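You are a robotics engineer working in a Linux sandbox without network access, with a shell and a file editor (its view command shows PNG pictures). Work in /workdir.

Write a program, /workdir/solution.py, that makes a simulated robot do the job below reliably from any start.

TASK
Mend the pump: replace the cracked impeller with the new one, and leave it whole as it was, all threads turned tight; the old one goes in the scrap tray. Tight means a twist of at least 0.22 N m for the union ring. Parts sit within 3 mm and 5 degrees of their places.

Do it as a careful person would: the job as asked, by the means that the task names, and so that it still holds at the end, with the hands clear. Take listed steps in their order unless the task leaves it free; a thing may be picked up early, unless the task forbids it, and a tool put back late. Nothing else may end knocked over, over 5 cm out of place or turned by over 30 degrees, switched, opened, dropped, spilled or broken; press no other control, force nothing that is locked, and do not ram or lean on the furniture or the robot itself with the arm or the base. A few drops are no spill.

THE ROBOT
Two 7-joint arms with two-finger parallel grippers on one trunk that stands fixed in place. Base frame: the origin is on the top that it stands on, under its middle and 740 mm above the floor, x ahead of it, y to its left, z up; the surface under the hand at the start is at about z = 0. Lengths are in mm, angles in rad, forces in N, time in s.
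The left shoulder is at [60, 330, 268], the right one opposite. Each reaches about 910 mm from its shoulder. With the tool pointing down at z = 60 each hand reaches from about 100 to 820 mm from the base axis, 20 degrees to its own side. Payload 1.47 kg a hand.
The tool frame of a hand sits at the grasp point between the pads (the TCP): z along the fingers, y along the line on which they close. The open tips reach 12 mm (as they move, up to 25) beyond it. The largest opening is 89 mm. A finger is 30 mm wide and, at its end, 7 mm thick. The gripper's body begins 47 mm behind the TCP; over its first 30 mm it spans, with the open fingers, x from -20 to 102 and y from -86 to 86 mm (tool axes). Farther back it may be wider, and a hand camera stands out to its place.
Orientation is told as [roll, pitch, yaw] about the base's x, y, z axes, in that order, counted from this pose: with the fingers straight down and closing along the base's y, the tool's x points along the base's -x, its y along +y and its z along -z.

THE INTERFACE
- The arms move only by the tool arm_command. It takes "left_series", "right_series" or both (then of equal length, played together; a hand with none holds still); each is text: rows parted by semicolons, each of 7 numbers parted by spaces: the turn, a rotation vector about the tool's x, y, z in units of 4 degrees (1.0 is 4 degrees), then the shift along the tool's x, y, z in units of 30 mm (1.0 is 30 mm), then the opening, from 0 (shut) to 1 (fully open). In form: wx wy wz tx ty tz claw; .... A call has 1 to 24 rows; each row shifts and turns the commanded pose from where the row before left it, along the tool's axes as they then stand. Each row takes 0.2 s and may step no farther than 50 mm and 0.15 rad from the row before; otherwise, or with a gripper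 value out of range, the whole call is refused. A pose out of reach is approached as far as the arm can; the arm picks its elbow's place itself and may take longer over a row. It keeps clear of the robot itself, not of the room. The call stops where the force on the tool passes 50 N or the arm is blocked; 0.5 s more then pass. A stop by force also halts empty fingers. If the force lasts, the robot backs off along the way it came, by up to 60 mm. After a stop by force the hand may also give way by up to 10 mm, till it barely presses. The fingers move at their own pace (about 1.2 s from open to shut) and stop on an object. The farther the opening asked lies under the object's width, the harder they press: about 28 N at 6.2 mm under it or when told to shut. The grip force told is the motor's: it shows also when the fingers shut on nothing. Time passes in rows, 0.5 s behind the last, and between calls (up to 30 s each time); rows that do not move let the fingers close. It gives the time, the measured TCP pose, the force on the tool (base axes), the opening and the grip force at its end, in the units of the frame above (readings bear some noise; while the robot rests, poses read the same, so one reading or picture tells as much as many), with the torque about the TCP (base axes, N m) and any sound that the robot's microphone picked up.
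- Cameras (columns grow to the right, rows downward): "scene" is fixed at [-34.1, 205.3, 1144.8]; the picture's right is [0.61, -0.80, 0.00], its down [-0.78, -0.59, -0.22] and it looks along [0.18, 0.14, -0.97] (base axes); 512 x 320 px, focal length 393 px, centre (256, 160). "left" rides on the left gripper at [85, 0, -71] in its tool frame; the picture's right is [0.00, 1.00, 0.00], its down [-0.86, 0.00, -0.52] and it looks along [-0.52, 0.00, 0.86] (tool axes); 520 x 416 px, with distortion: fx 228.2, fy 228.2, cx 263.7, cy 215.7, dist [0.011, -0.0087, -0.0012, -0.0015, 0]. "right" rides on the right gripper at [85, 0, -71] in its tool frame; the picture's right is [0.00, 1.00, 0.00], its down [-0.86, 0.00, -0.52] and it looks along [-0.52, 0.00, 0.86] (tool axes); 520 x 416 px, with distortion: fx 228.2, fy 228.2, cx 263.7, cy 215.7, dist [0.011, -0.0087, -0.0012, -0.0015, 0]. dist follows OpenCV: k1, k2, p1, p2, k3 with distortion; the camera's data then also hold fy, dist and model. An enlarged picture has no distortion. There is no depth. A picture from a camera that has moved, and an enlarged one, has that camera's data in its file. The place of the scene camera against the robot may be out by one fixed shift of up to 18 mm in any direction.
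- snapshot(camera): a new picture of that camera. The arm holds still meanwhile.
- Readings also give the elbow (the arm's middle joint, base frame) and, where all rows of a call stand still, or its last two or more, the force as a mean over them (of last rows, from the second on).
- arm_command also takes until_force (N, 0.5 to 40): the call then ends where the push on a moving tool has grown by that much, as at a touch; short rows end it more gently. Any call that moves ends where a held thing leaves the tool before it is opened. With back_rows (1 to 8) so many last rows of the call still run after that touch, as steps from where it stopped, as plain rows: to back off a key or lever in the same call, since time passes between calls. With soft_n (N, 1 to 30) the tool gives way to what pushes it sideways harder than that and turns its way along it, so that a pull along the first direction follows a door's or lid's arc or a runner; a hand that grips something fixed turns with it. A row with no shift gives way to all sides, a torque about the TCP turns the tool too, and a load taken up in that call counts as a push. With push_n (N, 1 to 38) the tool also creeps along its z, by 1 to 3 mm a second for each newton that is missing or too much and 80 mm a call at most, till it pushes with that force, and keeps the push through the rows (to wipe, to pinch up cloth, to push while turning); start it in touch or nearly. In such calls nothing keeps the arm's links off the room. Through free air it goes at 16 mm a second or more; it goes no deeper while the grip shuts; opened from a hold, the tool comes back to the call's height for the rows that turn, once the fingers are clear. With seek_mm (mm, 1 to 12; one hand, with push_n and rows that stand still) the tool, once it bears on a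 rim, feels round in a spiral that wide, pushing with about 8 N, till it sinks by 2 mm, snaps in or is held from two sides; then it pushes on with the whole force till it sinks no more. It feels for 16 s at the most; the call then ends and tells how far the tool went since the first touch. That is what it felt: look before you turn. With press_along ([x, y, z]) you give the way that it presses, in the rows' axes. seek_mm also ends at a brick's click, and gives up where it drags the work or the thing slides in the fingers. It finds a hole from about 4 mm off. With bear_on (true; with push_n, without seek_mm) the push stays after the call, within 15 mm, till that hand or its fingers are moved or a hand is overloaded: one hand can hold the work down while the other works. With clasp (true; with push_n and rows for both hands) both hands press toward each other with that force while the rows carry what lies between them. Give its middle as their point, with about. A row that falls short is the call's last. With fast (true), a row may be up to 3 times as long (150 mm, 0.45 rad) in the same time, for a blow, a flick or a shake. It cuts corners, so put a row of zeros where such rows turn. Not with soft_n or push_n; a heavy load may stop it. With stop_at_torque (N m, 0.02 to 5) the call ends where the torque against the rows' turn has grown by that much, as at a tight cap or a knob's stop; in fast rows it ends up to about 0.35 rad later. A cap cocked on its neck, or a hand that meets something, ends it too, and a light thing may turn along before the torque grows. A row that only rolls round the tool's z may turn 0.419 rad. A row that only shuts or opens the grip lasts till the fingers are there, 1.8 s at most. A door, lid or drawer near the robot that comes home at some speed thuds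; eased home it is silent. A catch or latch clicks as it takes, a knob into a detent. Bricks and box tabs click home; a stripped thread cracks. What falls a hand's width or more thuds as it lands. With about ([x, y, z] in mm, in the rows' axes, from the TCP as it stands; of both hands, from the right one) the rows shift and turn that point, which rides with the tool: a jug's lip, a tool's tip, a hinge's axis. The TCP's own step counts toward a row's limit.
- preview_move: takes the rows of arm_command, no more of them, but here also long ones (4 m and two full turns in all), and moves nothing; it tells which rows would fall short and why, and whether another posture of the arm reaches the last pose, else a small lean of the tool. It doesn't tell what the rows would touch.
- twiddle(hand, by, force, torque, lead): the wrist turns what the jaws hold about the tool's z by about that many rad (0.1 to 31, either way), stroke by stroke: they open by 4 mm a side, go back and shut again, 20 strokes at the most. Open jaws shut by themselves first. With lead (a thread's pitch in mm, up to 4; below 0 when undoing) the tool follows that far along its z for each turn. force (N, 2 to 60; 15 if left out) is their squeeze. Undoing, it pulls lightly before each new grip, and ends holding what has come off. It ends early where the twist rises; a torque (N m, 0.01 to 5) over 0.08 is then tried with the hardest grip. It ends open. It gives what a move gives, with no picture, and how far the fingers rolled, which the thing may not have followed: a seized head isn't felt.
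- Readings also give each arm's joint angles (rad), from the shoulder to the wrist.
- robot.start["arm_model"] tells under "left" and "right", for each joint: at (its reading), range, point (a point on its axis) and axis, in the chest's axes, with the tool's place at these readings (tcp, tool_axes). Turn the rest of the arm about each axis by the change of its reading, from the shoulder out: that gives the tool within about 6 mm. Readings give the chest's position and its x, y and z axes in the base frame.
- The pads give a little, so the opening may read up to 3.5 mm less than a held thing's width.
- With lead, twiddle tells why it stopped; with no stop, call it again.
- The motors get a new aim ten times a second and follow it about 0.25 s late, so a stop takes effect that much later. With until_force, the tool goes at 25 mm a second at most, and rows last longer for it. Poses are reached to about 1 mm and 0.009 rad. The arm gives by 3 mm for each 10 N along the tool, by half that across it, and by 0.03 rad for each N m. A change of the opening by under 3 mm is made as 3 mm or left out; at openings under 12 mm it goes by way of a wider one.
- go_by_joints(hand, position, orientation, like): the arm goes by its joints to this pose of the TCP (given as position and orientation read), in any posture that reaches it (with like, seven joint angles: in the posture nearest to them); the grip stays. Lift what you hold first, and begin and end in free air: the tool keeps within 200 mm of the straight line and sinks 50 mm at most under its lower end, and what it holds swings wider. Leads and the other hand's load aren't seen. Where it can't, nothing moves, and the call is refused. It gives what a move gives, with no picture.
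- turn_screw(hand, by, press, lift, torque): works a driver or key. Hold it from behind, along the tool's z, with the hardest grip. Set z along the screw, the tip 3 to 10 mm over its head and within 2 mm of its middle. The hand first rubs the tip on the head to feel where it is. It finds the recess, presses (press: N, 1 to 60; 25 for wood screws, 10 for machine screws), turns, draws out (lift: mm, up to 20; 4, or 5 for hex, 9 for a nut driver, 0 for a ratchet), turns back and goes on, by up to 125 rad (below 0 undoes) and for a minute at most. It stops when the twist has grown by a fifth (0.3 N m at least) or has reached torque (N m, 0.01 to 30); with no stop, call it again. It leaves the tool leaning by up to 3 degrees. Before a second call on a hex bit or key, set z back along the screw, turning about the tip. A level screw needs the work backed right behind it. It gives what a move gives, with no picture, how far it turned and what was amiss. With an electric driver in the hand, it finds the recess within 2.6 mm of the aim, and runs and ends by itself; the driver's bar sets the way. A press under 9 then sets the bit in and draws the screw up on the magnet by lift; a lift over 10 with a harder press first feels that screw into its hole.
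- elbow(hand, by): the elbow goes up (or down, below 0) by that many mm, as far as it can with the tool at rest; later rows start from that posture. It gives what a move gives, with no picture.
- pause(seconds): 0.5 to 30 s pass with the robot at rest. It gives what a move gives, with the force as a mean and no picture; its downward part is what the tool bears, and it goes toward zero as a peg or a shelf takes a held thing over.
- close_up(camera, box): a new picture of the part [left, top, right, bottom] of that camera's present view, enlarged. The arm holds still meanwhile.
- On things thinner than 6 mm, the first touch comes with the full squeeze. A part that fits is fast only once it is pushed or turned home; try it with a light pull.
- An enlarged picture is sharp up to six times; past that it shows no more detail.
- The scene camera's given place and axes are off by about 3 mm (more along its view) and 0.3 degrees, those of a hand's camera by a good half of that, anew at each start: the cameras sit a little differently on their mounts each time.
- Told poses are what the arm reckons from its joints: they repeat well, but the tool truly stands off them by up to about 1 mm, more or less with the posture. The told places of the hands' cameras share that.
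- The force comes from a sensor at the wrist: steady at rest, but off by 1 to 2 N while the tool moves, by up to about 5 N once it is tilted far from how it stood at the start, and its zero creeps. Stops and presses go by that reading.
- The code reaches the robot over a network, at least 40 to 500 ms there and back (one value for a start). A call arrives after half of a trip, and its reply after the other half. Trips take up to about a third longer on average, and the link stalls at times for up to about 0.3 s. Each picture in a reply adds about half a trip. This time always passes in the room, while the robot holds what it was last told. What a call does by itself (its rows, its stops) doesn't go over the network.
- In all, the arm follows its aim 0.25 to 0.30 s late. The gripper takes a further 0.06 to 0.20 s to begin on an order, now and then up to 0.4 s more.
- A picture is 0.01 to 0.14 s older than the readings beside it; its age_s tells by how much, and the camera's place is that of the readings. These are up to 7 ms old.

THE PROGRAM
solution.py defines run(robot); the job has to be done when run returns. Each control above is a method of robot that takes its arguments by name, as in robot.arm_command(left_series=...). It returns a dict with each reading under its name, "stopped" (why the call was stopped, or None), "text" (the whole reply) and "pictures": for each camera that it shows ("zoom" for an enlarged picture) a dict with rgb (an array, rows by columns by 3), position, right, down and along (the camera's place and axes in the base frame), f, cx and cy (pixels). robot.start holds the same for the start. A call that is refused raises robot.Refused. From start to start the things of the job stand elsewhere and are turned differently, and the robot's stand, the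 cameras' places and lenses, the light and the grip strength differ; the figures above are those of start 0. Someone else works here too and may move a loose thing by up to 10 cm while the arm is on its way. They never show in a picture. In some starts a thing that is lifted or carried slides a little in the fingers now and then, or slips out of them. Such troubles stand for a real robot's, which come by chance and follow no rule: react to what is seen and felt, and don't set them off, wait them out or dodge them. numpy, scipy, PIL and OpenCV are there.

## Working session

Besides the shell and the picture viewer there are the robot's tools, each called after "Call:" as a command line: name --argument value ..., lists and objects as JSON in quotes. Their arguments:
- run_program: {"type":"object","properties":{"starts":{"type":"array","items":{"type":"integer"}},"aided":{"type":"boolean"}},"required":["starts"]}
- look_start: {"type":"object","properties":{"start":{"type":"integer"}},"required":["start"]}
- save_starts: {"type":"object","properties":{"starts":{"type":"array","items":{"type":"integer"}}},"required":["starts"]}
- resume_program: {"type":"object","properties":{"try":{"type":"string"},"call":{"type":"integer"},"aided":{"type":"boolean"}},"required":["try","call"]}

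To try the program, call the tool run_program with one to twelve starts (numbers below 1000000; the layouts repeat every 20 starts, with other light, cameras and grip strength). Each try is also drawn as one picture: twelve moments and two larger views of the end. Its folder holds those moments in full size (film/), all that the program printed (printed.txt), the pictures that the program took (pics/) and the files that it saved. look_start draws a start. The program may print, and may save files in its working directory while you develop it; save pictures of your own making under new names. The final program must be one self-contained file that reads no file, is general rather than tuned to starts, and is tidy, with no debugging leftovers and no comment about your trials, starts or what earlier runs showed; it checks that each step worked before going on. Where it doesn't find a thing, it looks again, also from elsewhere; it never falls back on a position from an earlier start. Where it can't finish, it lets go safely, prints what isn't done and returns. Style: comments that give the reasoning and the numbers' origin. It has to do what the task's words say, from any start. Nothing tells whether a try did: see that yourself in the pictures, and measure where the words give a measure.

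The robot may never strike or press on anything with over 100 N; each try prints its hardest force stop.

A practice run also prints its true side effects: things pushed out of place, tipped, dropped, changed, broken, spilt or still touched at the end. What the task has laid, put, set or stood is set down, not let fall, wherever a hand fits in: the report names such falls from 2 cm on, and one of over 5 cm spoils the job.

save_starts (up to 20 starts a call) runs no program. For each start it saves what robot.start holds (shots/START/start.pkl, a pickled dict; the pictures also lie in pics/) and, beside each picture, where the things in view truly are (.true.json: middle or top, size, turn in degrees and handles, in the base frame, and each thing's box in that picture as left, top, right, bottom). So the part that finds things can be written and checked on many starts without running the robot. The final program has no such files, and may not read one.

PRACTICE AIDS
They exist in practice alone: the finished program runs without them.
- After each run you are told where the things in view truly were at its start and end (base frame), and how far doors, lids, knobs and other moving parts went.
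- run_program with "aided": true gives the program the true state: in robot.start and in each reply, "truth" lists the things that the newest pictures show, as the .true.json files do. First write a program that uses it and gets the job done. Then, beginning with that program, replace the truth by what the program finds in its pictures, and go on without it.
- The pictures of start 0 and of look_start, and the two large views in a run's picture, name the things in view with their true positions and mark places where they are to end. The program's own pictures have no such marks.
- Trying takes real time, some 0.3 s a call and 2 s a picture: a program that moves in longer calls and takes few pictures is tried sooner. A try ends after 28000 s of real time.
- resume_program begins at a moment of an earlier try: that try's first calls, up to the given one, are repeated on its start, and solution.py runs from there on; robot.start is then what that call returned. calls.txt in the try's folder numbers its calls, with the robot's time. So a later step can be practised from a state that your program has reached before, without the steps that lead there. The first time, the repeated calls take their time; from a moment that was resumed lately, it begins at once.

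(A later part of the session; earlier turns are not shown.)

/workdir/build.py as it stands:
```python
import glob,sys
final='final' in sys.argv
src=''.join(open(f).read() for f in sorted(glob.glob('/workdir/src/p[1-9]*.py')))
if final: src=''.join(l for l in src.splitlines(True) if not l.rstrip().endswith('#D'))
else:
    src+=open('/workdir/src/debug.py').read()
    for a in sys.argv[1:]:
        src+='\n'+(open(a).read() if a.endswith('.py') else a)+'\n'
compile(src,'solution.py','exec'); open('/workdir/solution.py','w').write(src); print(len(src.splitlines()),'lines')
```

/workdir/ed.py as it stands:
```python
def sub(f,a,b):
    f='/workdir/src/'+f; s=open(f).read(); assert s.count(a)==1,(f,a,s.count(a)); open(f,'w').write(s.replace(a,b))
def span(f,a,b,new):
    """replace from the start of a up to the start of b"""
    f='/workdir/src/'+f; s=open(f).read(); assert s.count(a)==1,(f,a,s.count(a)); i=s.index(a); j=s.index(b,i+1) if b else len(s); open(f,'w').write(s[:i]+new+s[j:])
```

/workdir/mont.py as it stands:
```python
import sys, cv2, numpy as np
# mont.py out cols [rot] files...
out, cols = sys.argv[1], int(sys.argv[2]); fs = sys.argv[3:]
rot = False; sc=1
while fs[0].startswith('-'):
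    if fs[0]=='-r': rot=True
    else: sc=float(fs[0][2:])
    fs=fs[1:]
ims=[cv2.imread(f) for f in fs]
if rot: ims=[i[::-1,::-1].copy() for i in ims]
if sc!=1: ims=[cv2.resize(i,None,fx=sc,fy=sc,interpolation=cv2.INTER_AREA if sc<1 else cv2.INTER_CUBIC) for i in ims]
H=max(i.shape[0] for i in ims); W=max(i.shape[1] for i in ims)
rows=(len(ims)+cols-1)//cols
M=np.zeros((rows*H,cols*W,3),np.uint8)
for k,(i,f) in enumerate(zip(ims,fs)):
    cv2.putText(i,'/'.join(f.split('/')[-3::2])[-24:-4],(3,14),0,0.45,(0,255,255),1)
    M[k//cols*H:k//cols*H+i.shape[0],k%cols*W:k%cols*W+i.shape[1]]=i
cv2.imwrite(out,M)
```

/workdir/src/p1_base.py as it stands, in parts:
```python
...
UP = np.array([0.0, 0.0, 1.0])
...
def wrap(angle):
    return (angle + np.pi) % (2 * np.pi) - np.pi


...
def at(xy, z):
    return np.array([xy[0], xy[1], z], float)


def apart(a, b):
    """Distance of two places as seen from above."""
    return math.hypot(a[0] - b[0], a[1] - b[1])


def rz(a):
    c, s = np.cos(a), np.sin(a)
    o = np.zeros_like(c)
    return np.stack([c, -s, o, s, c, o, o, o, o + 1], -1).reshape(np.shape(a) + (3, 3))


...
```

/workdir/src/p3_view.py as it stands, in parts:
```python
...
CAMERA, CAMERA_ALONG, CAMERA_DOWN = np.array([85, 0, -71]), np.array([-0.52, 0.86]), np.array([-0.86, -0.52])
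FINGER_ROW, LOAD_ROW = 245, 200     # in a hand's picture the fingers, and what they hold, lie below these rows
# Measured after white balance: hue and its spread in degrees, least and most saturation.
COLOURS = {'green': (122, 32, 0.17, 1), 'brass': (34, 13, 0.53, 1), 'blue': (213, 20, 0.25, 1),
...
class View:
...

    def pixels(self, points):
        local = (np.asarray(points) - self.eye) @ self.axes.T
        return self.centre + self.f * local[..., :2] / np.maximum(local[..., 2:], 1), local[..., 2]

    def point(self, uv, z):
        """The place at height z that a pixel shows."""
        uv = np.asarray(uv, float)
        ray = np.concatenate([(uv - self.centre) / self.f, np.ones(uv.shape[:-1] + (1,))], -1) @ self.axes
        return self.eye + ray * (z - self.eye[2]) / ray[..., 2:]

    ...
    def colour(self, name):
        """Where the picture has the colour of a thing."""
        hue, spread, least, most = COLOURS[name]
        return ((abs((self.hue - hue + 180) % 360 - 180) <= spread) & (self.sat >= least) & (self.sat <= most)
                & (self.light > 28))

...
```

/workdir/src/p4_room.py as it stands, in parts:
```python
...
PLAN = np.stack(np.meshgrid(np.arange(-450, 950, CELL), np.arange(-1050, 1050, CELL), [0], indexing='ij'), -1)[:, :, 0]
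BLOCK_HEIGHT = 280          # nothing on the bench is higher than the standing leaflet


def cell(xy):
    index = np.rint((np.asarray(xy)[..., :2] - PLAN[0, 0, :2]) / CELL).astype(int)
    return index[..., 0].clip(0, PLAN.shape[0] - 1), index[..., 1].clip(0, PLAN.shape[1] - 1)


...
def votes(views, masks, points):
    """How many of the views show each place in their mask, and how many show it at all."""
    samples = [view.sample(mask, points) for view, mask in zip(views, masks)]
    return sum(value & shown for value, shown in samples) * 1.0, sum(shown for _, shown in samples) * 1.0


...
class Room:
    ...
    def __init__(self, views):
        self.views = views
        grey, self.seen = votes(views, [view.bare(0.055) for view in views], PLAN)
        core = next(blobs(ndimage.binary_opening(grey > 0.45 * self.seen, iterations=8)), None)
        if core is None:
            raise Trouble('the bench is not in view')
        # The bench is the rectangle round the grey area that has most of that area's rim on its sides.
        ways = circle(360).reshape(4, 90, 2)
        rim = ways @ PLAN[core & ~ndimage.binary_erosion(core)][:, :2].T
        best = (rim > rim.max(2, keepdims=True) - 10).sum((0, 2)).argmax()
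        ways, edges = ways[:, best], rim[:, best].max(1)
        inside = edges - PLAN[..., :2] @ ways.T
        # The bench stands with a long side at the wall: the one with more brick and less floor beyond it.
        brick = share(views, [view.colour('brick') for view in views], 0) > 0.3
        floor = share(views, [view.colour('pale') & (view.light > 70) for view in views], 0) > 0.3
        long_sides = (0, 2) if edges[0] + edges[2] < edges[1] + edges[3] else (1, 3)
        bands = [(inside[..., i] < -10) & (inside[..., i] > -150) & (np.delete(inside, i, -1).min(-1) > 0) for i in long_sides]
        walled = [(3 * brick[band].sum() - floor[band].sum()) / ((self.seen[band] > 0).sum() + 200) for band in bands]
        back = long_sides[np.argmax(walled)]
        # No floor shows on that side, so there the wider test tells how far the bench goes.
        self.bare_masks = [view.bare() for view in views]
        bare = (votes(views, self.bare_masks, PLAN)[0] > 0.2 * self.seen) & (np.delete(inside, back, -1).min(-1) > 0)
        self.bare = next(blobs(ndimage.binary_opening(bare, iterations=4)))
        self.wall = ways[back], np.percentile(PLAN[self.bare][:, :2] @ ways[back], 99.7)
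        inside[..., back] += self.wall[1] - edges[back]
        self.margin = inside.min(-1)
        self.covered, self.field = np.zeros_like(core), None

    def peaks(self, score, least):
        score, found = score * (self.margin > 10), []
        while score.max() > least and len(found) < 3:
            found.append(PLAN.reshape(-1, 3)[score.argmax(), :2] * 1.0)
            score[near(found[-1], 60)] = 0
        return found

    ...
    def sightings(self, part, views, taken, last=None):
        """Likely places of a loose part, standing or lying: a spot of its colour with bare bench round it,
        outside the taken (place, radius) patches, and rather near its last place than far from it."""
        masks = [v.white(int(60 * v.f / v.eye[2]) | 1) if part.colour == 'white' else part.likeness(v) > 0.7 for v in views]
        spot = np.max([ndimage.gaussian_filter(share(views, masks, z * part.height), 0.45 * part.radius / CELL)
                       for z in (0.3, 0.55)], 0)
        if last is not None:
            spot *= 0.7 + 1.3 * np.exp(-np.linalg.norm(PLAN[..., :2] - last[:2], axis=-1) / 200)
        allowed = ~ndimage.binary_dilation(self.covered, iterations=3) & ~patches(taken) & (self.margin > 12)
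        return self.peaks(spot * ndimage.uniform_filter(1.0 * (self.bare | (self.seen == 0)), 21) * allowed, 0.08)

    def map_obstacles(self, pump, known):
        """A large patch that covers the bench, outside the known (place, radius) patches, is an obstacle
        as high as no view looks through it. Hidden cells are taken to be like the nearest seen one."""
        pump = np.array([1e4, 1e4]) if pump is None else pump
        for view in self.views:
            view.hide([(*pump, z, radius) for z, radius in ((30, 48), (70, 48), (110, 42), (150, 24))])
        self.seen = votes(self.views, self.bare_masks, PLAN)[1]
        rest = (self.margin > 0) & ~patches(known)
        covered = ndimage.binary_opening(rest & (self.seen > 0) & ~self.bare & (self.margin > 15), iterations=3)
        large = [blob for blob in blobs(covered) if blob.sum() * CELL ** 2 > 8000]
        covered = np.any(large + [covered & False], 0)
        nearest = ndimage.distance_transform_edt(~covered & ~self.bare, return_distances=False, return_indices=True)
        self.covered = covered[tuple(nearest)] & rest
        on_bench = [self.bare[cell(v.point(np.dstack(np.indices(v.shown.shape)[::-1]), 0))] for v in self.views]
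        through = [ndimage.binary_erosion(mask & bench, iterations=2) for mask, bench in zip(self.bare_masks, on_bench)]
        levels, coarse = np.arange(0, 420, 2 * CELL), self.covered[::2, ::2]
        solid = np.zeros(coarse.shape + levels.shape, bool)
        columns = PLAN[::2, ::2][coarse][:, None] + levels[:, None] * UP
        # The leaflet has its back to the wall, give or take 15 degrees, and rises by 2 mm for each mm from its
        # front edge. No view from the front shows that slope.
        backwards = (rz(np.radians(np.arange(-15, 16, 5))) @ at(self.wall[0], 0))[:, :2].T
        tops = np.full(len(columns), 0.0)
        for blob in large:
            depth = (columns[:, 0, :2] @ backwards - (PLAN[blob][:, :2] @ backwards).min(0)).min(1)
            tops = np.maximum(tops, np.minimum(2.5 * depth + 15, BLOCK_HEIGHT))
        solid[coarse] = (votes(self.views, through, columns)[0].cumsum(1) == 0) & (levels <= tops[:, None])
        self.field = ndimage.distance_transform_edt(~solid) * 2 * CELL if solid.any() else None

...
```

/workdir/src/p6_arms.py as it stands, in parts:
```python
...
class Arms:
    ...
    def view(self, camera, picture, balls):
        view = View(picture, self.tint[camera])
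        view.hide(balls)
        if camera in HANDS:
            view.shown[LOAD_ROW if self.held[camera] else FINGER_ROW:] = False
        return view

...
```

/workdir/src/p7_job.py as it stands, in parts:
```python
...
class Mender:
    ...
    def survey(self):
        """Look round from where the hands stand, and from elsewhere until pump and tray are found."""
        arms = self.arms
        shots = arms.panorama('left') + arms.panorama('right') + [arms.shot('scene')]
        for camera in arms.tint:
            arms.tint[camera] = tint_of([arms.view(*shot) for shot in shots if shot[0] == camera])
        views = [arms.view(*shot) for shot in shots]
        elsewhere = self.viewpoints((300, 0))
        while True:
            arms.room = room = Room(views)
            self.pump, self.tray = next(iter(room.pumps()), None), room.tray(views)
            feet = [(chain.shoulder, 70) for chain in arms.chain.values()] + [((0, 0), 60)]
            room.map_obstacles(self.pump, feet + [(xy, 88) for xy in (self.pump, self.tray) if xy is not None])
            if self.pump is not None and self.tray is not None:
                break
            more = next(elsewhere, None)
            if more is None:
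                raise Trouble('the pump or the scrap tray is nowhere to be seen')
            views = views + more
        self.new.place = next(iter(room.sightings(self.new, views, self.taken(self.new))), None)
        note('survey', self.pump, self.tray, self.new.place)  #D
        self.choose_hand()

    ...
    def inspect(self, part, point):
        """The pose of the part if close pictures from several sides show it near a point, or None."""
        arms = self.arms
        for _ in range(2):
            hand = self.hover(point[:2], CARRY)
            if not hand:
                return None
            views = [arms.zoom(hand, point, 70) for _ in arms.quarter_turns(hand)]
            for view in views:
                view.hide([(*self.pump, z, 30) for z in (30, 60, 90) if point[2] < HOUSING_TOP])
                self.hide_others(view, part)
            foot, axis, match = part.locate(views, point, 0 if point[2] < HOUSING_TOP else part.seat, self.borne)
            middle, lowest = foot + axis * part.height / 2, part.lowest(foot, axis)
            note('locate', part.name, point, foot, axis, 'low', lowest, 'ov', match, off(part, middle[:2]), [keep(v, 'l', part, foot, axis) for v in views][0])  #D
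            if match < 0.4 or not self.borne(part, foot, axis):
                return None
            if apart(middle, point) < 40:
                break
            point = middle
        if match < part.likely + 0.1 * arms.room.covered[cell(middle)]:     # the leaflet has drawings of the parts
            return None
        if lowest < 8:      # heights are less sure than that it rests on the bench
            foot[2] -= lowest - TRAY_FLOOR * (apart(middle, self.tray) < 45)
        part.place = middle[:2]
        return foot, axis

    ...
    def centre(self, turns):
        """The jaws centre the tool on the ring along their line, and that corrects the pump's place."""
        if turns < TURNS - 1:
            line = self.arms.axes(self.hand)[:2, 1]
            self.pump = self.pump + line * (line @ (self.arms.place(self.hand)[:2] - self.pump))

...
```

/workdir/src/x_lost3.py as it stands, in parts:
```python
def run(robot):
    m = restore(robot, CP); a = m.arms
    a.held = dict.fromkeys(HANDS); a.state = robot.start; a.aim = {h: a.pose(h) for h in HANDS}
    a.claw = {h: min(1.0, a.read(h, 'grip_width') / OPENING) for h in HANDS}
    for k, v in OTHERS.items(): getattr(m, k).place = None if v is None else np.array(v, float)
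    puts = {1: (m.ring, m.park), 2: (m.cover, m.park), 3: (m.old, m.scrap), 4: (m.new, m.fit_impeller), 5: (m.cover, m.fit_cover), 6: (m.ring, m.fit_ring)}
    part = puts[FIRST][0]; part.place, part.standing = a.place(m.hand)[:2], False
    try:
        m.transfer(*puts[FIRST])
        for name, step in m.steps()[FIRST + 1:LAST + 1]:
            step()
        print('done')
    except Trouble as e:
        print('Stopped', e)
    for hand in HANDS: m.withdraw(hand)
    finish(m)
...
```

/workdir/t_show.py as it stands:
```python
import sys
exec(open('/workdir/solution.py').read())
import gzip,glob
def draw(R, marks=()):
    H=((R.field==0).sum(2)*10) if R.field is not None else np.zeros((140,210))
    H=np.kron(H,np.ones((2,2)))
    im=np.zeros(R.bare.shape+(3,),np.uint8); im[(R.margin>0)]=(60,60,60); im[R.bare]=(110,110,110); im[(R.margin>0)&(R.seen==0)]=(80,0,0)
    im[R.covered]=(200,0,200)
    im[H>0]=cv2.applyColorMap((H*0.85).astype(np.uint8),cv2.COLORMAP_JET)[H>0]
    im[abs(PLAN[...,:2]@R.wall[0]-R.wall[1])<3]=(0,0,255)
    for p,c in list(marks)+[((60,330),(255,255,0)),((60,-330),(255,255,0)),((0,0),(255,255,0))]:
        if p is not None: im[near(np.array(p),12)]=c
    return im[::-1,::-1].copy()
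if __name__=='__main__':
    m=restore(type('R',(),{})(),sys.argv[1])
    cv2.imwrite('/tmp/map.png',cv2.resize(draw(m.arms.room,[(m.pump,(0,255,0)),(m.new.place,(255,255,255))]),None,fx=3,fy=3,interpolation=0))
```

```bash
cd /workdir && python - <<'EOF'
from ed import *
sub('t_sv.py',"    except Trouble as e: print(S,e)\n","    except Trouble as e:\n        print(S,e,m.pump,m.tray); m.pump=np.array(T['union ring']['centre'][:2])\n")
EOF
time python t_sv.py; python mont.py /tmp/m1.png 3 -s0.8 $(ls runs/054_start212/pics/0{0[1-9],1}*.png)
```

```text
212 the pump or the scrap tray is nowhere to be seenTraceback (most recent call last):
  File "<stdin>", line 2, in <module>
  File "/workdir/ed.py", line 2, in sub
    f='/workdir/src/'+f; s=open(f).read(); assert s.count(a)==1,(f,a,s.count(a)); open(f,'w').write(s.replace(a,b))
                           ~~~~^^^
FileNotFoundError: [Errno 2] No such file or directory: '/workdir/src/t_sv.py'
multiprocessing.pool.RemoteTraceback: 
"""
Traceback (most recent call last):
  File "/workdir/t_sv.py", line 24, in one
    R.peaks=peaks; R.sightings(m.new,R.views,m.taken(m.new))
                   ~~~~~~~~~~~^^^^^^^^^^^^^^^^^^^^^^^^^^^^^^
  File "<string>", line 373, in sightings
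  File "<string>", line 290, in patches
  File "<string>", line 286, in near
TypeError: 'NoneType' object is not subscriptable
"""

The above exception was the direct cause of the following exception:

Traceback (most recent call last):
  File "/workdir/t_sv.py", line 33, in <module>
    res=Pool(os.cpu_count()).map(one,FILES)
TypeError: 'NoneType' object is not subscriptable

real	0m33.694s
user	0m59.831s
sys	0m1.240s
```

View /tmp/m1.png

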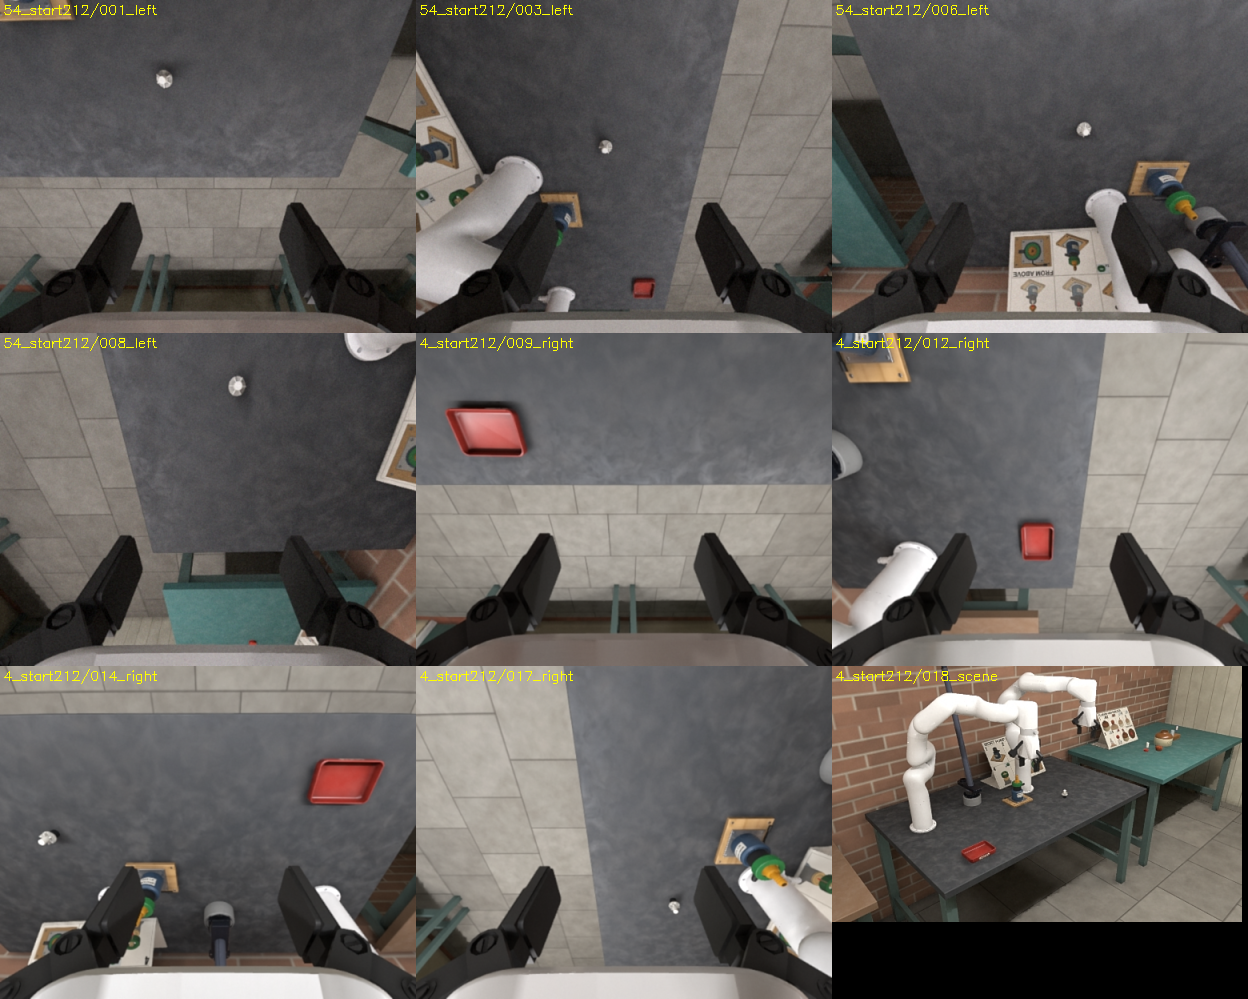

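```bash
cd /workdir && cat ed.py; python - <<'EOF'
from ed import *
sub('../t_sv.py',"    except Trouble as e: print(S,e)\n","    except Trouble as e:\n        print(S,e,m.pump,m.tray); m.pump=np.array(T['union ring']['centre'][:2])\n")
import glob,cv2,numpy as np
fs=[f for f in glob.glob('runs/05[3-6]*/pics/0*_[lr]*.png')]
ims=np.array([cv2.imread(f).max(2) for f in fs]); print(len(ims))
# per start and hand: the lightest over its views; then the darkest of those
groups={}
for f,i in zip(fs,ims): groups.setdefault((f.split('/')[1],f[-8:]),[]).append(i)
cv2.imwrite('/tmp/m2.png',cv2.resize(np.min([np.max(g,0) for g in groups.values()],0),None,fx=2,fy=2)*2)
EOF
python t_sv.py
```

```text
def sub(f,a,b):
    f='/workdir/src/'+f; s=open(f).read(); assert s.count(a)==1,(f,a,s.count(a)); open(f,'w').write(s.replace(a,b))
def span(f,a,b,new):
    """replace from the start of a up to the start of b"""
    f='/workdir/src/'+f; s=open(f).read(); assert s.count(a)==1,(f,a,s.count(a)); i=s.index(a); j=s.index(b,i+1) if b else len(s); open(f,'w').write(s[:i]+new+s[j:])
480
212 the pump or the scrap tray is nowhere to be seen None [ 445.   -257.5     1.57]
200 out 33 err 5 true 0.72 false 0.51 [ 195 -520] 1s 
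220 out 32 err 6 true 0.51 false 0.50 [ 240 -530] 1s 
241 out 125 err 3 true 0.68 false 0.54 [-240  125] 1s 
201 out 94 err 6 true 0.62 false 0.56 [ -80 -155] 1s 
221 out 96 err 9 true 0.69 false 0.50 [ -50 -200] 1s 
121 out 121 err 382 true 0.59 false 0.60 [-260  125] 1s 
242 out 32 err 3 true 0.74 false 0.31 [-95  10] 1s 
222 out 34 err 4 true 0.70 false 0.41 [-15 155] 1s 
202 out 27 err 3 true 0.76 false 0.36 [-10 160] 1s 
203 out 15 err 1 true 0.77 false 0.46 [720 190] 1s 
223 out 21 err 1 true 0.79 false 0.36 [-40  45] 1s 
224 out 20 err 3 true 0.67 false 0.39 [170 805] 1s 
204 out 16 err 3 true 0.66 false 0.36 [160 430] 1s 
205 out 23 err 6 true 0.76 false 0.54 [ 575 -420] 1s 
225 out 19 err 6 true 0.71 false 0.38 [ 450 -345] 1s 
206 out 111 err 2 true 0.77 false 0.49 [ -70 -175] 1s 
246 out 33 err 2 true 0.79 false 0.41 [ -75 -170] 1s 
226 out 31 err 2 true 0.67 false 0.55 [ -75 -185] 1s 
227 out 29 err 10 true 0.57 false 0.43 [480  20] 1s 
207 out 39 err 12 true 0.58 false 0.39 [ 445 -375] 1s 
208 out 27 err 3 true 0.82 false 0.37 [-130  320] 1s 
228 out 22 err 2 true 0.76 false 0.28 [-105  320] 1s 
248 out 14 err 2 true 0.82 false 0.32 [-120  345] 1s 
229 out 28 err 5 true 0.77 false 0.32 [ 360 -345] 1s 
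209 out 33 err 4 true 0.77 false 0.38 [660  10] 1s 
210 out 24 err 4 true 0.75 false 0.53 [535  95] 1s 
230 out 24 err 5 true 0.80 false 0.53 [ 510 -290] 1s 
231 out 22 err 3 true 0.67 false 0.42 [-35  45] 1s 
211 out 23 err 5 true 0.77 false 0.35 [595 120] 1s 
252 out 19 err 2 true 0.83 false 0.55 [-30 670] 1s 
232 out 19 err 2 true 0.81 false 0.50 [-50 625] 1s 
212 out 12 err False true 0.83 false 0.62 [-15 215] 1s 
253 out 125 err 1 true 0.56 false 0.52 [  25 -155] 1s 
213 out 21 err 5 true 0.81 false 0.41 [ 680 -495] 1s 
233 out 73 err 5 true 0.57 false 0.35 [  30 -185] 1s 
234 out 25 err 7 true 0.54 false 0.38 [405  95] 1s 
214 out 27 err 7 true 0.53 false 0.41 [410  35] 1s 
255 out 82 err 8 true 0.60 false 0.59 [ -75 -240] 1s 
215 out 54 err 4 true 0.60 false 0.52 [ -85 -230] 1s 
235 out 37 err 5 true 0.65 false 0.60 [-245   45] 1s 
236 out 26 err 3 true 0.75 false 0.44 [ 530 -175] 1s 
216 out 23 err 5 true 0.74 false 0.46 [ 530 -160] 1s 
237 out 31 err 8 true 0.46 false 0.44 [545 150] 1s 
217 out 30 err 605 true 0.44 false 0.46 [ 200 -635] 1s 
218 out 35 err 2 true 0.65 false 0.51 [ -50 -215] 1s 
238 out 27 err 4 true 0.63 false 0.46 [465  75] 1s 
239 out 25 err 5 true 0.59 false 0.33 [505 205] 1s 
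219 out 31 err 5 true 0.50 false 0.45 [500 135] 1s 
```

View /tmp/m2.png

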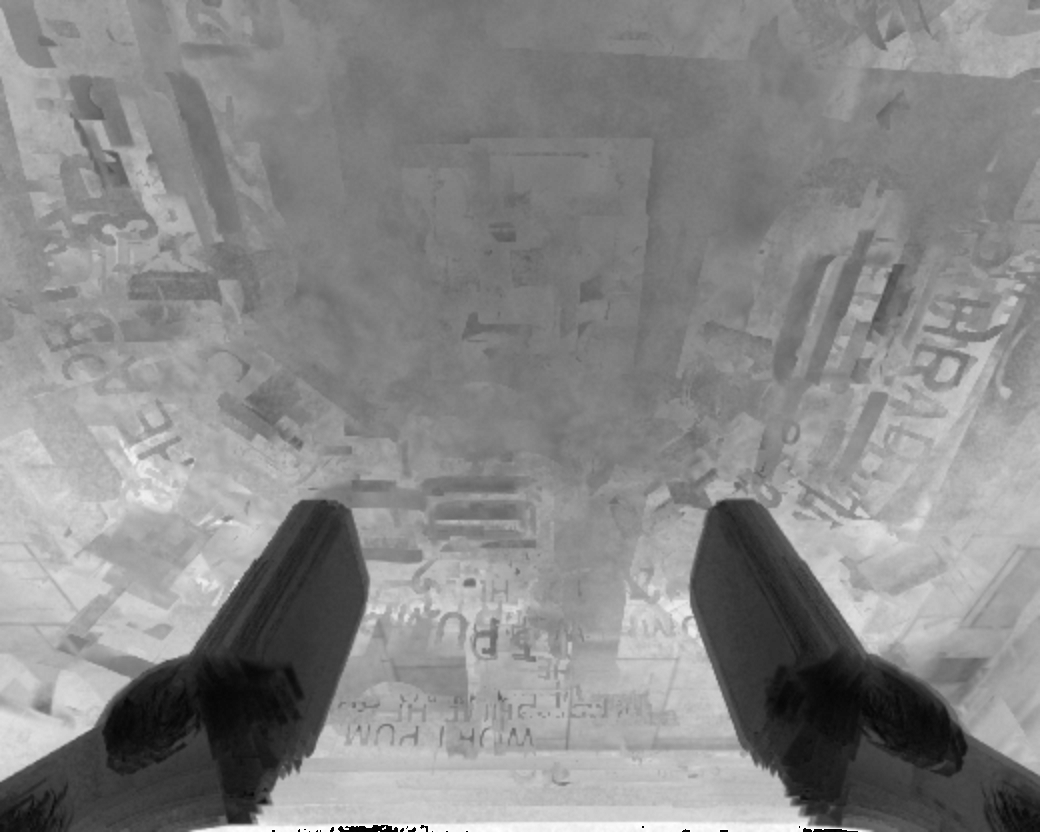

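```bash
cd /workdir && cp -r src src_bak7 && grep -n "covered\|\.field\|BLOCK_HEIGHT\|bare_masks\|room\.seen\|room\.views\|\.look(" src/p*.py | grep -v "^src/p4"; python - <<'EOF'
from ed import *
sub('p4_room.py',"BLOCK_HEIGHT = 280          # nothing on the bench is higher than the standing leaflet\n",
"""# The leaflet stands like a tent: half of its depth, half of its width, and its height.
LEAFLET = np.array([96.5, 210, 265])
""")
sub('p4_room.py',"sum(value & shown for value, shown in samples)","sum(value * shown for value, shown in samples)")
sub('p4_room.py',"""        self.bare_masks = [view.bare() for view in views]
        bare = (votes(views, self.bare_masks, PLAN)[0] > 0.2 * self.seen) & (np.delete(inside, back, -1).min(-1) > 0)
""","""        bare = votes(views, [view.bare() for view in views], PLAN)[0] > 0.2 * self.seen
        bare &= np.delete(inside, back, -1).min(-1) > 0
""")
sub('p4_room.py',"        self.covered, self.field = np.zeros_like(core), None\n","""        self.leaflet = self.find_leaflet()

    def find_leaflet(self):
        \"\"\"The leaflet's middle and the way of its back, which is roughly to the wall: the pose in which its front
        is seen as paper and a border round that as bench or brick. None if too little of it is in view.\"\"\"
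        looks = [cv2.blur(np.select([view.bare() | view.colour('brick'), view.colour('pale')], [-1.0, 1.0]), (3, 3))
                 for view in self.views]
        across, up = np.mgrid[-1.05:1.06:0.1, -0.04:1.05:0.09].reshape(2, -1)
        front = np.column_stack([np.where(up < 0, 3 * up, up) - 1, across, up.clip(0)]) * LEAFLET
        signs = np.where((abs(across) < 1) & (abs(up - 0.5) < 0.5), 1, -1)
        poses = np.concatenate([PLAN[::10, ::10][self.margin[::10, ::10] > 40] + (math.atan2(*self.wall[0][::-1]) + turn) * UP
                                for turn in (-0.4, -0.2, 0, 0.2, 0.4)])
        for step in (25, 12, 6, 3, 0):
            worth = votes(self.views, looks, front @ rz(-poses[:, 2]) + poses[:, None] * (1 - UP))[0] @ signs
            poses = poses[worth.argmax()] + np.mgrid[-2:3, -2:3, -2:3].reshape(3, -1).T * [step, step, step / LEAFLET[1]]
        self.dbg = poses[0], worth.max()  #D
        return poses[0] if worth.max() > 10 else None
""")
span('p4_room.py',"    def map_obstacles(",None,'''    def to_leaflet(self, points):
        """How far points are from the leaflet."""
        if self.leaflet is None:
            return np.full(np.shape(points)[:-1], np.inf)
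        depth, width, height = LEAFLET
        x, y, z = np.moveaxis((points - at(self.leaflet, 0)) @ rz(self.leaflet[2]), -1, 0)
        from_face = np.maximum(((abs(x) - depth) * height + z * depth) / math.hypot(depth, height), z - height)
        return np.hypot(from_face.clip(0), (abs(y) - width).clip(0))

    def distance(self, points):
        """From points to the wall or the leaflet."""
        return np.minimum(self.wall[1] - points[..., :2] @ self.wall[0], self.to_leaflet(points))
''')
sub('p4_room.py',"~ndimage.binary_dilation(self.covered, iterations=3)","(self.to_leaflet(PLAN) > 15)")
sub('p7_job.py',"""            feet = [(chain.shoulder, 70) for chain in arms.chain.values()] + [((0, 0), 60)]
            room.map_obstacles(self.pump, feet + [(xy, 88) for xy in (self.pump, self.tray) if xy is not None])
""","")
sub('p7_job.py',"0.1 * arms.room.covered[cell(middle)]:","0.1 * (arms.room.to_leaflet(middle) < 8):")
sub('p6_arms.py',"""            view.shown[LOAD_ROW if self.held[camera] else FINGER_ROW:] = False
""","""            view.hide_hand(self.held[camera])
""")
sub('p3_view.py',"""    def pixels(self, points):""","""    def hide_hand(self, loaded):
        \"\"\"Leave out what a hand's own picture shows of its load, or else of its wide open fingers and its palm.\"\"\"
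        rows, columns = np.indices(self.shown.shape)
        out = abs(columns - self.centre[0])
        self.shown &= rows < 200 if loaded else (rows < 243) | (rows < 380) & ((out < 74) | (out > rows - 120))

    def pixels(self, points):""")
sub('p3_view.py',"FINGER_ROW, LOAD_ROW = 245, 200     # in a hand's picture the fingers, and what they hold, lie below these rows\n","")
sub('../t_show.py',"""    H=((R.field==0).sum(2)*10) if R.field is not None else np.zeros((140,210))
    H=np.kron(H,np.ones((2,2)))
""","")
sub('../t_show.py',"""    im[R.covered]=(200,0,200)
    im[H>0]=cv2.applyColorMap((H*0.85).astype(np.uint8),cv2.COLORMAP_JET)[H>0]
""","    im[R.to_leaflet(PLAN)<=0]=(200,0,200)\n")
sub('../t_sv.py',"""{dt:.0f}s {getattr(R,"dbg","")}'""","""{dt:.0f}s L {np.int32(R.dbg[0][:2]-LEAF[S%20][:2])} {np.degrees(wrap(R.dbg[0][2]-np.radians(LEAF[S%20][2]+90))):.0f} w {R.dbg[1]:.0f} pump {apart(m.pump,T["union ring"]["centre"]):.0f} wall {R.wall[1]-R.wall[0]@T["union ring"]["centre"][:2]:.0f} {np.degrees(np.arctan2(*R.wall[0][::-1])):.0f} area {(R.margin>0).sum()*25e-6:.2f} tray {"scrap" in T and round(apart(m.tray,T["scrap"]["top"]))}'""")
EOF
python build.py; python t_sv.py
```

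```text
src/p7_job.py:82:                yield [arms.view(*shot) for shot in arms.panorama(hand)] + [arms.look('scene')]
src/p7_job.py:137:        if match < part.likely + 0.1 * arms.room.covered[cell(middle)]:     # the leaflet has drawings of the parts
src/p7_job.py:315:        view = self.arms.look(hand)
src/p7_job.py:483:        arms.look(hand)  #D
1715 lines
200 out 7 err 5 true 0.73 false 0.52 [ 190 -520] 2s L [-1  7] 0 w 739 pump 5 wall 430 0 area 1.17 tray 5
220 out 8 err 10 true 0.59 false 0.58 [ 255 -525] 2s L [5 6] 0 w 895 pump 5 wall 433 1 area 1.20 tray 4
241 out 373 err 6 true 0.61 false 0.59 [-190   70] 1s L [626 205] 14 w 831 pump 17 wall 427 -135 area 1.11 tray 1
201 out 377 err 6 true 0.69 false 0.63 [ -75 -155] 1s L [605 250] 10 w 755 pump 13 wall 431 -135 area 1.11 tray 3
221 out 373 err 6 true 0.64 false 0.58 [ -50 -210] 1s L [604 220] 16 w 703 pump 17 wall 427 -135 area 1.11 tray 4
121 out 377 err 3 true 0.59 false 0.50 [-200   65] 1s L [671 141] 17 w 723 pump 8 wall 431 -135 area 1.11 tray 3
242 out 289 err 7 true 0.73 false 0.43 [-90 555] 2s L [606   4] -14 w 952 pump 16 wall 410 180 area 1.13 tray 2
222 out 294 err 4 true 0.71 false 0.56 [-270  715] 2s L [633  12] -12 w 900 pump 11 wall 415 180 area 1.15 tray 6
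202 out 299 err 3 true 0.75 false 0.44 [-30 165] 1s L [621 -81] -13 w 1004 pump 5 wall 420 180 area 1.15 tray 2
203 out 81 err 4 true 0.81 false 0.55 [ 225 -565] 1s L [26 29] 14 w 501 pump 0 wall 438 1 area 1.19 tray 4
223 out 10 err 1 true 0.82 false 0.49 [ 170 -565] 1s L [-2 10] -0 w 775 pump 5 wall 430 0 area 1.17 tray 2
224 out 324 err 7 true 0.65 false 0.45 [155 435] 1s L [ 629 -246] 5 w 655 pump 0 wall 420 180 area 1.14 tray 4
204 out 9 err 7 true 0.66 false 0.31 [430 975] 1s L [ 5 -8] 0 w 533 pump 5 wall 425 180 area 1.15 tray 2
205 out 13 err 6 true 0.70 false 0.63 [ 570 -490] 1s L [-2 13] 0 w 731 pump 5 wall 435 1 area 1.26 tray 8
225 out 24 err 6 true 0.61 false 0.58 [ 280 -555] 1s L [ 1 21] -2 w 570 pump 0 wall 430 0 area 1.18 tray 4
206 out 328 err 11 true 0.78 false 0.58 [-205   60] 1s L [667 197] 11 w 857 pump 8 wall 431 -135 area 1.11 tray 4
246 out 318 err 7 true 0.76 false 0.56 [ -80 -180] 1s L [735 132] 11 w 881 pump 8 wall 429 -136 area 1.12 tray 6
226 out 321 err 7 true 0.84 false 0.62 [ -75 -180] 1s L [790  74] 12 w 537 pump 13 wall 424 -135 area 1.09 tray 4
227 out 67 err 231 true 0.54 false 0.56 [-90 -55] 1s L [43  3] 8 w 704 pump 7 wall 427 -1 area 1.20 tray 6
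207 out 9 err 12 true 0.63 false 0.55 [ 585 -485] 1s L [6 6] -1 w 812 pump 7 wall 430 -1 area 1.18 tray 4
208 out 334 err 3 true 0.82 false 0.52 [-115  365] 1s L [ 662 -640] -26 w 474 pump 10 wall 410 180 area 1.15 tray 5
228 out 349 err 2 true 0.76 false 0.40 [-135  400] 1s L [638 -42] -20 w 1120 pump 5 wall 425 180 area 1.17 tray 2
248 out 339 err 2 true 0.82 false 0.45 [-140  405] 1s L [ 626 -132] -18 w 1122 pump 10 wall 415 180 area 1.14 tray 0
229 out 7 err 5 true 0.79 false 0.59 [ 200 -605] 1s L [5 4] -1 w 901 pump 5 wall 430 0 area 1.15 tray 5
209 out 10 err 4 true 0.80 false 0.52 [255 730] 1s L [8 4] -1 w 855 pump 5 wall 430 -1 area 1.17 tray 2
210 out 213 err 4 true 0.77 false 0.50 [ 310 -560] 1s L [59 77] 46 w 458 pump 7 wall 430 0 area 1.16 tray 4
230 out 21 err 5 true 0.80 false 0.62 [ 145 -565] 1s L [-2 20] -1 w 554 pump 5 wall 428 -1 area 1.18 tray 3
231 out 10 err 5 true 0.71 false 0.60 [ 230 -505] 1s L [5 6] -2 w 673 pump 7 wall 440 -1 area 1.20 tray 7
211 out 8 err 5 true 0.79 false 0.58 [ 245 -505] 1s L [-2  7] 1 w 704 pump 0 wall 452 -1 area 1.21 tray 10
252 out 227 err 5 true 0.84 false 0.57 [-170  675] 1s L [ 706 -446] 7 w 692 pump 10 wall 420 180 area 1.14 tray 2
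232 out 232 err 2 true 0.83 false 0.57 [-55 630] 1s L [ 715 -393] -3 w 740 pump 0 wall 425 180 area 1.17 tray 4
212 out 222 err 2 true 0.86 false 0.69 [-15 220] 1s L [721 117] -12 w 459 pump 21 wall 415 180 area 1.15 tray 2
253 out 331 err 6 true 0.79 false 0.55 [-65 -65] 1s L [701 190] -5 w 629 pump 19 wall 427 -135 area 1.11 tray 1
213 out 331 err 1 true 0.82 false 0.45 [-405   95] 1s L [925 -62] -3 w 718 pump 8 wall 427 -135 area 1.10 tray 4
233 out 327 err 5 true 0.81 false 0.57 [-100   20] 1s L [665 186] -13 w 592 pump 13 wall 424 -135 area 1.10 tray 4
234 out 8 err 655 true 0.53 false 0.53 [ 540 -465] 1s L [1 6] -1 w 806 pump 5 wall 429 -1 area 1.18 tray 3
214 out 6 err 7 true 0.52 false 0.46 [ 120 -615] 1s L [1 3] -2 w 689 pump 0 wall 450 0 area 1.20 tray 2
255 out 280 err 307 true 0.51 false 0.62 [-120 -170] 1s L [755 245] 10 w 746 pump 19 wall 423 -135 area 1.09 tray 4
215 out 290 err 293 true 0.54 false 0.61 [-100 -205] 1s L [678 232] 11 w 698 pump 7 wall 433 -135 area 1.12 tray 1
235 out 272 err 353 true 0.55 false 0.61 [-165 -110] 1s L [673 215] 11 w 572 pump 18 wall 422 -136 area 1.13 tray 2
236 out 30 err 3 true 0.82 false 0.50 [ 140 -570] 1s L [ 1 26] -3 w 609 pump 0 wall 435 0 area 1.18 tray 2
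216 out 196 err 5 true 0.76 false 0.63 [ 145 -555] 1s L [69 94] 32 w 364 pump 5 wall 429 -1 area 1.20 tray 6
237 out 24 err 646 true 0.37 false 0.52 [ 650 -610] 1s L [ 2 23] -1 w 802 pump 7 wall 435 0 area 1.20 tray 8
217 out 12 err 589 true 0.33 false 0.55 [ 235 -625] 1s L [5 4] -2 w 822 pump 0 wall 442 1 area 1.21 tray 4
218 out 10 err 2 true 0.67 false 0.45 [ 50 -30] 2s L [4 5] -2 w 942 pump 0 wall 430 -1 area 1.18 tray 7
238 out 3 err 2 true 0.65 false 0.54 [300 730] 1s L [-2  2] -0 w 851 pump 0 wall 443 -1 area 1.19 tray 6
239 out 2 err 5 true 0.55 false 0.45 [ 145 -560] 1s L [0 2] -0 w 762 pump 0 wall 430 0 area 1.17 tray 0
219 out 14 err 10 true 0.48 false 0.47 [ 575 -330] 1s L [ 0 13] 1 w 842 pump 5 wall 430 0 area 1.17 tray 0
```

```bash
cd /workdir && python - <<'EOF'
from ed import *
span('p4_room.py',"    def find_leaflet(self):","    def peaks(",'''    def paper(self, view):
        """1 where a picture shows paper in front of the bench or the wall, -1 where it shows these. The floor
        is as pale as paper, so it tells nothing."""
        ground = view.point(np.dstack(np.indices(view.shown.shape)[::-1]), 0)[..., :2]
        telling = (self.margin[cell(ground)] > 10) | (ground @ self.wall[0] > self.wall[1] - 10)
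        return telling * cv2.blur(np.select([view.bare() | view.colour('brick'), view.colour('pale')], [-1.0, 1.0]), (3, 3))

    def find_leaflet(self):
        """The leaflet's middle and the way of its back, which is roughly to the wall: the pose in which its
        front is seen as paper and a border round that is not. None if too little of it is in view."""
        looks = [self.paper(view) for view in self.views]
        across, up = np.mgrid[-1.05:1.06:0.1, -0.04:1.05:0.09].reshape(2, -1)
        front = np.column_stack([np.where(up < 0, 3 * up, up) - 1, across, up.clip(0)]) * LEAFLET
        signs = np.where((abs(across) < 1) & (abs(up - 0.5) < 0.5), 1, -1)
        poses = np.concatenate([PLAN[::10, ::10][self.margin[::10, ::10] > 40] + (math.atan2(*self.wall[0][::-1]) + turn) * UP
                                for turn in (-0.4, -0.2, 0, 0.2, 0.4)])
        for step in (25, 12, 6, 3, 0):
            worth = votes(self.views, looks, front @ rz(-poses[:, 2]) + poses[:, None] * (1 - UP))[0] @ signs
            poses = poses[worth.argmax()] + np.mgrid[-2:3, -2:3, -2:3].reshape(3, -1).T * [step, step, step / LEAFLET[1]]
        self.dbg = poses[0], worth.max()  #D
        return poses[0] if worth.max() > 10 else None

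''')
sub('../t_sv.py',""" pump {apart(m.pump,T["union ring"]["centre"]):.0f} wall {R.wall[1]-R.wall[0]@T["union ring"]["centre"][:2]:.0f} {np.degrees(np.arctan2(*R.wall[0][::-1])):.0f} area {(R.margin>0).sum()*25e-6:.2f} tray {"scrap" in T and round(apart(m.tray,T["scrap"]["top"]))}'""","'")
EOF
python build.py; python t_sv.py 121 220 237 217 203 210 216 255
```

```text
1721 lines
200 out 10 err 5 true 0.73 false 0.52 [ 190 -520] 2s L [-1 10] 0 w 737
220 out 8 err 10 true 0.59 false 0.58 [ 255 -525] 2s L [5 6] 0 w 893
241 out 139 err 6 true 0.61 false 0.59 [-190   70] 1s L [-70 -25] 24 w 184
201 out 75 err 6 true 0.69 false 0.50 [-120  -55] 1s L [-73  22] -0 w 268
221 out 239 err 6 true 0.64 false 0.52 [-130  -65] 1s L [-45 -81] 53 w 244
121 out 154 err 3 true 0.59 false 0.50 [-200   65] 1s L [-95 -28] 24 w 288
242 out 39 err 7 true 0.73 false 0.43 [-90 555] 2s L [  5 -38] 0 w 291
222 out 37 err 4 true 0.71 false 0.56 [-270  715] 2s L [ 11 -35] 0 w 269
202 out 10 err 3 true 0.75 false 0.39 [-65 525] 2s L [-1 -8] -1 w 308
203 out 81 err 4 true 0.81 false 0.55 [ 225 -565] 1s L [26 29] 14 w 501
223 out 10 err 1 true 0.82 false 0.49 [ 170 -565] 1s L [-2 10] -0 w 774
224 out 18 err 7 true 0.65 false 0.31 [150 840] 1s L [  5 -17] -0 w 515
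204 out 9 err 7 true 0.66 false 0.31 [430 975] 2s L [ 5 -8] 0 w 532
205 out 13 err 6 true 0.70 false 0.63 [ 570 -490] 2s L [-2 13] 0 w 725
225 out 27 err 6 true 0.61 false 0.58 [ 280 -555] 1s L [ 1 24] -2 w 555
206 out 163 err 11 true 0.78 false 0.58 [-205   60] 1s L [ 11 -85] 29 w 262
246 out 24 err 7 true 0.76 false 0.40 [-95 640] 1s L [ 20 -13] 0 w 251
226 out 14 err 7 true 0.84 false 0.56 [-115  -65] 1s L [ 7 -1] 3 w 227
227 out 11 err 231 true 0.54 false 0.56 [-90 -55] 2s L [6 3] -2 w 745
207 out 9 err 12 true 0.63 false 0.55 [ 585 -485] 2s L [6 6] -1 w 811
208 out 30 err 3 true 0.82 false 0.52 [-115  365] 1s L [ -2 -29] -1 w 221
228 out 31 err 2 true 0.76 false 0.38 [-125  400] 1s L [ 10 -28] 1 w 298
248 out 34 err 2 true 0.82 false 0.39 [-295  630] 1s L [ 13 -31] -0 w 304
229 out 7 err 5 true 0.79 false 0.59 [ 200 -605] 1s L [5 4] -1 w 894
209 out 10 err 4 true 0.80 false 0.52 [255 730] 1s L [8 4] -1 w 857
210 out 214 err 4 true 0.77 false 0.50 [ 310 -560] 1s L [59 77] 47 w 454
230 out 21 err 5 true 0.80 false 0.62 [ 145 -565] 1s L [-2 20] -1 w 554
231 out 10 err 5 true 0.71 false 0.60 [ 230 -505] 1s L [5 6] -2 w 672
211 out 8 err 5 true 0.79 false 0.58 [ 245 -505] 1s L [-2  7] 1 w 689
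252 out 16 err 5 true 0.84 false 0.57 [-170  675] 1s L [ 0 -7] -4 w 366
232 out 28 err 2 true 0.83 false 0.55 [-35 420] 1s L [-9  6] -6 w 352
212 out 45 err 2 true 0.86 false 0.69 [-15 220] 1s L [-3  0] -12 w 232
253 out 214 err 6 true 0.79 false 0.52 [-170   40] 1s L [ 130 -151] -11 w 141
213 out 127 err 1 true 0.82 false 0.45 [-405   95] 1s L [ 47 -60] 23 w 478
233 out 188 err 5 true 0.81 false 0.57 [-100   20] 1s L [  18 -110] 27 w 214
234 out 8 err 655 true 0.53 false 0.53 [ 540 -465] 1s L [1 6] -1 w 805
214 out 6 err 7 true 0.52 false 0.46 [ 120 -615] 1s L [1 3] -2 w 687
255 out 16 err 303 true 0.51 false 0.61 [-115 -175] 1s L [6 7] -2 w 203
215 out 166 err 293 true 0.54 false 0.61 [-100 -205] 1s L [-56 -84] 21 w 193
235 out 87 err 470 true 0.55 false 0.59 [-245   45] 1s L [-10 -15] -22 w 268
236 out 30 err 3 true 0.82 false 0.50 [ 140 -570] 1s L [ 4 26] -3 w 606
216 out 196 err 5 true 0.76 false 0.63 [ 145 -555] 1s L [69 94] 32 w 363
237 out 25 err 646 true 0.37 false 0.52 [ 650 -610] 1s L [ 2 23] -1 w 801
217 out 12 err 589 true 0.33 false 0.55 [ 235 -625] 1s L [5 4] -2 w 821
218 out 10 err 2 true 0.67 false 0.45 [ 50 -30] 1s L [4 5] -2 w 942
238 out 3 err 2 true 0.65 false 0.54 [300 730] 1s L [-2  2] -0 w 852
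239 out 30 err 5 true 0.55 false 0.45 [ 145 -560] 1s L [ 3 29] 1 w 705
219 out 8 err 10 true 0.48 false 0.47 [ 575 -330] 1s L [6 4] -1 w 843
```

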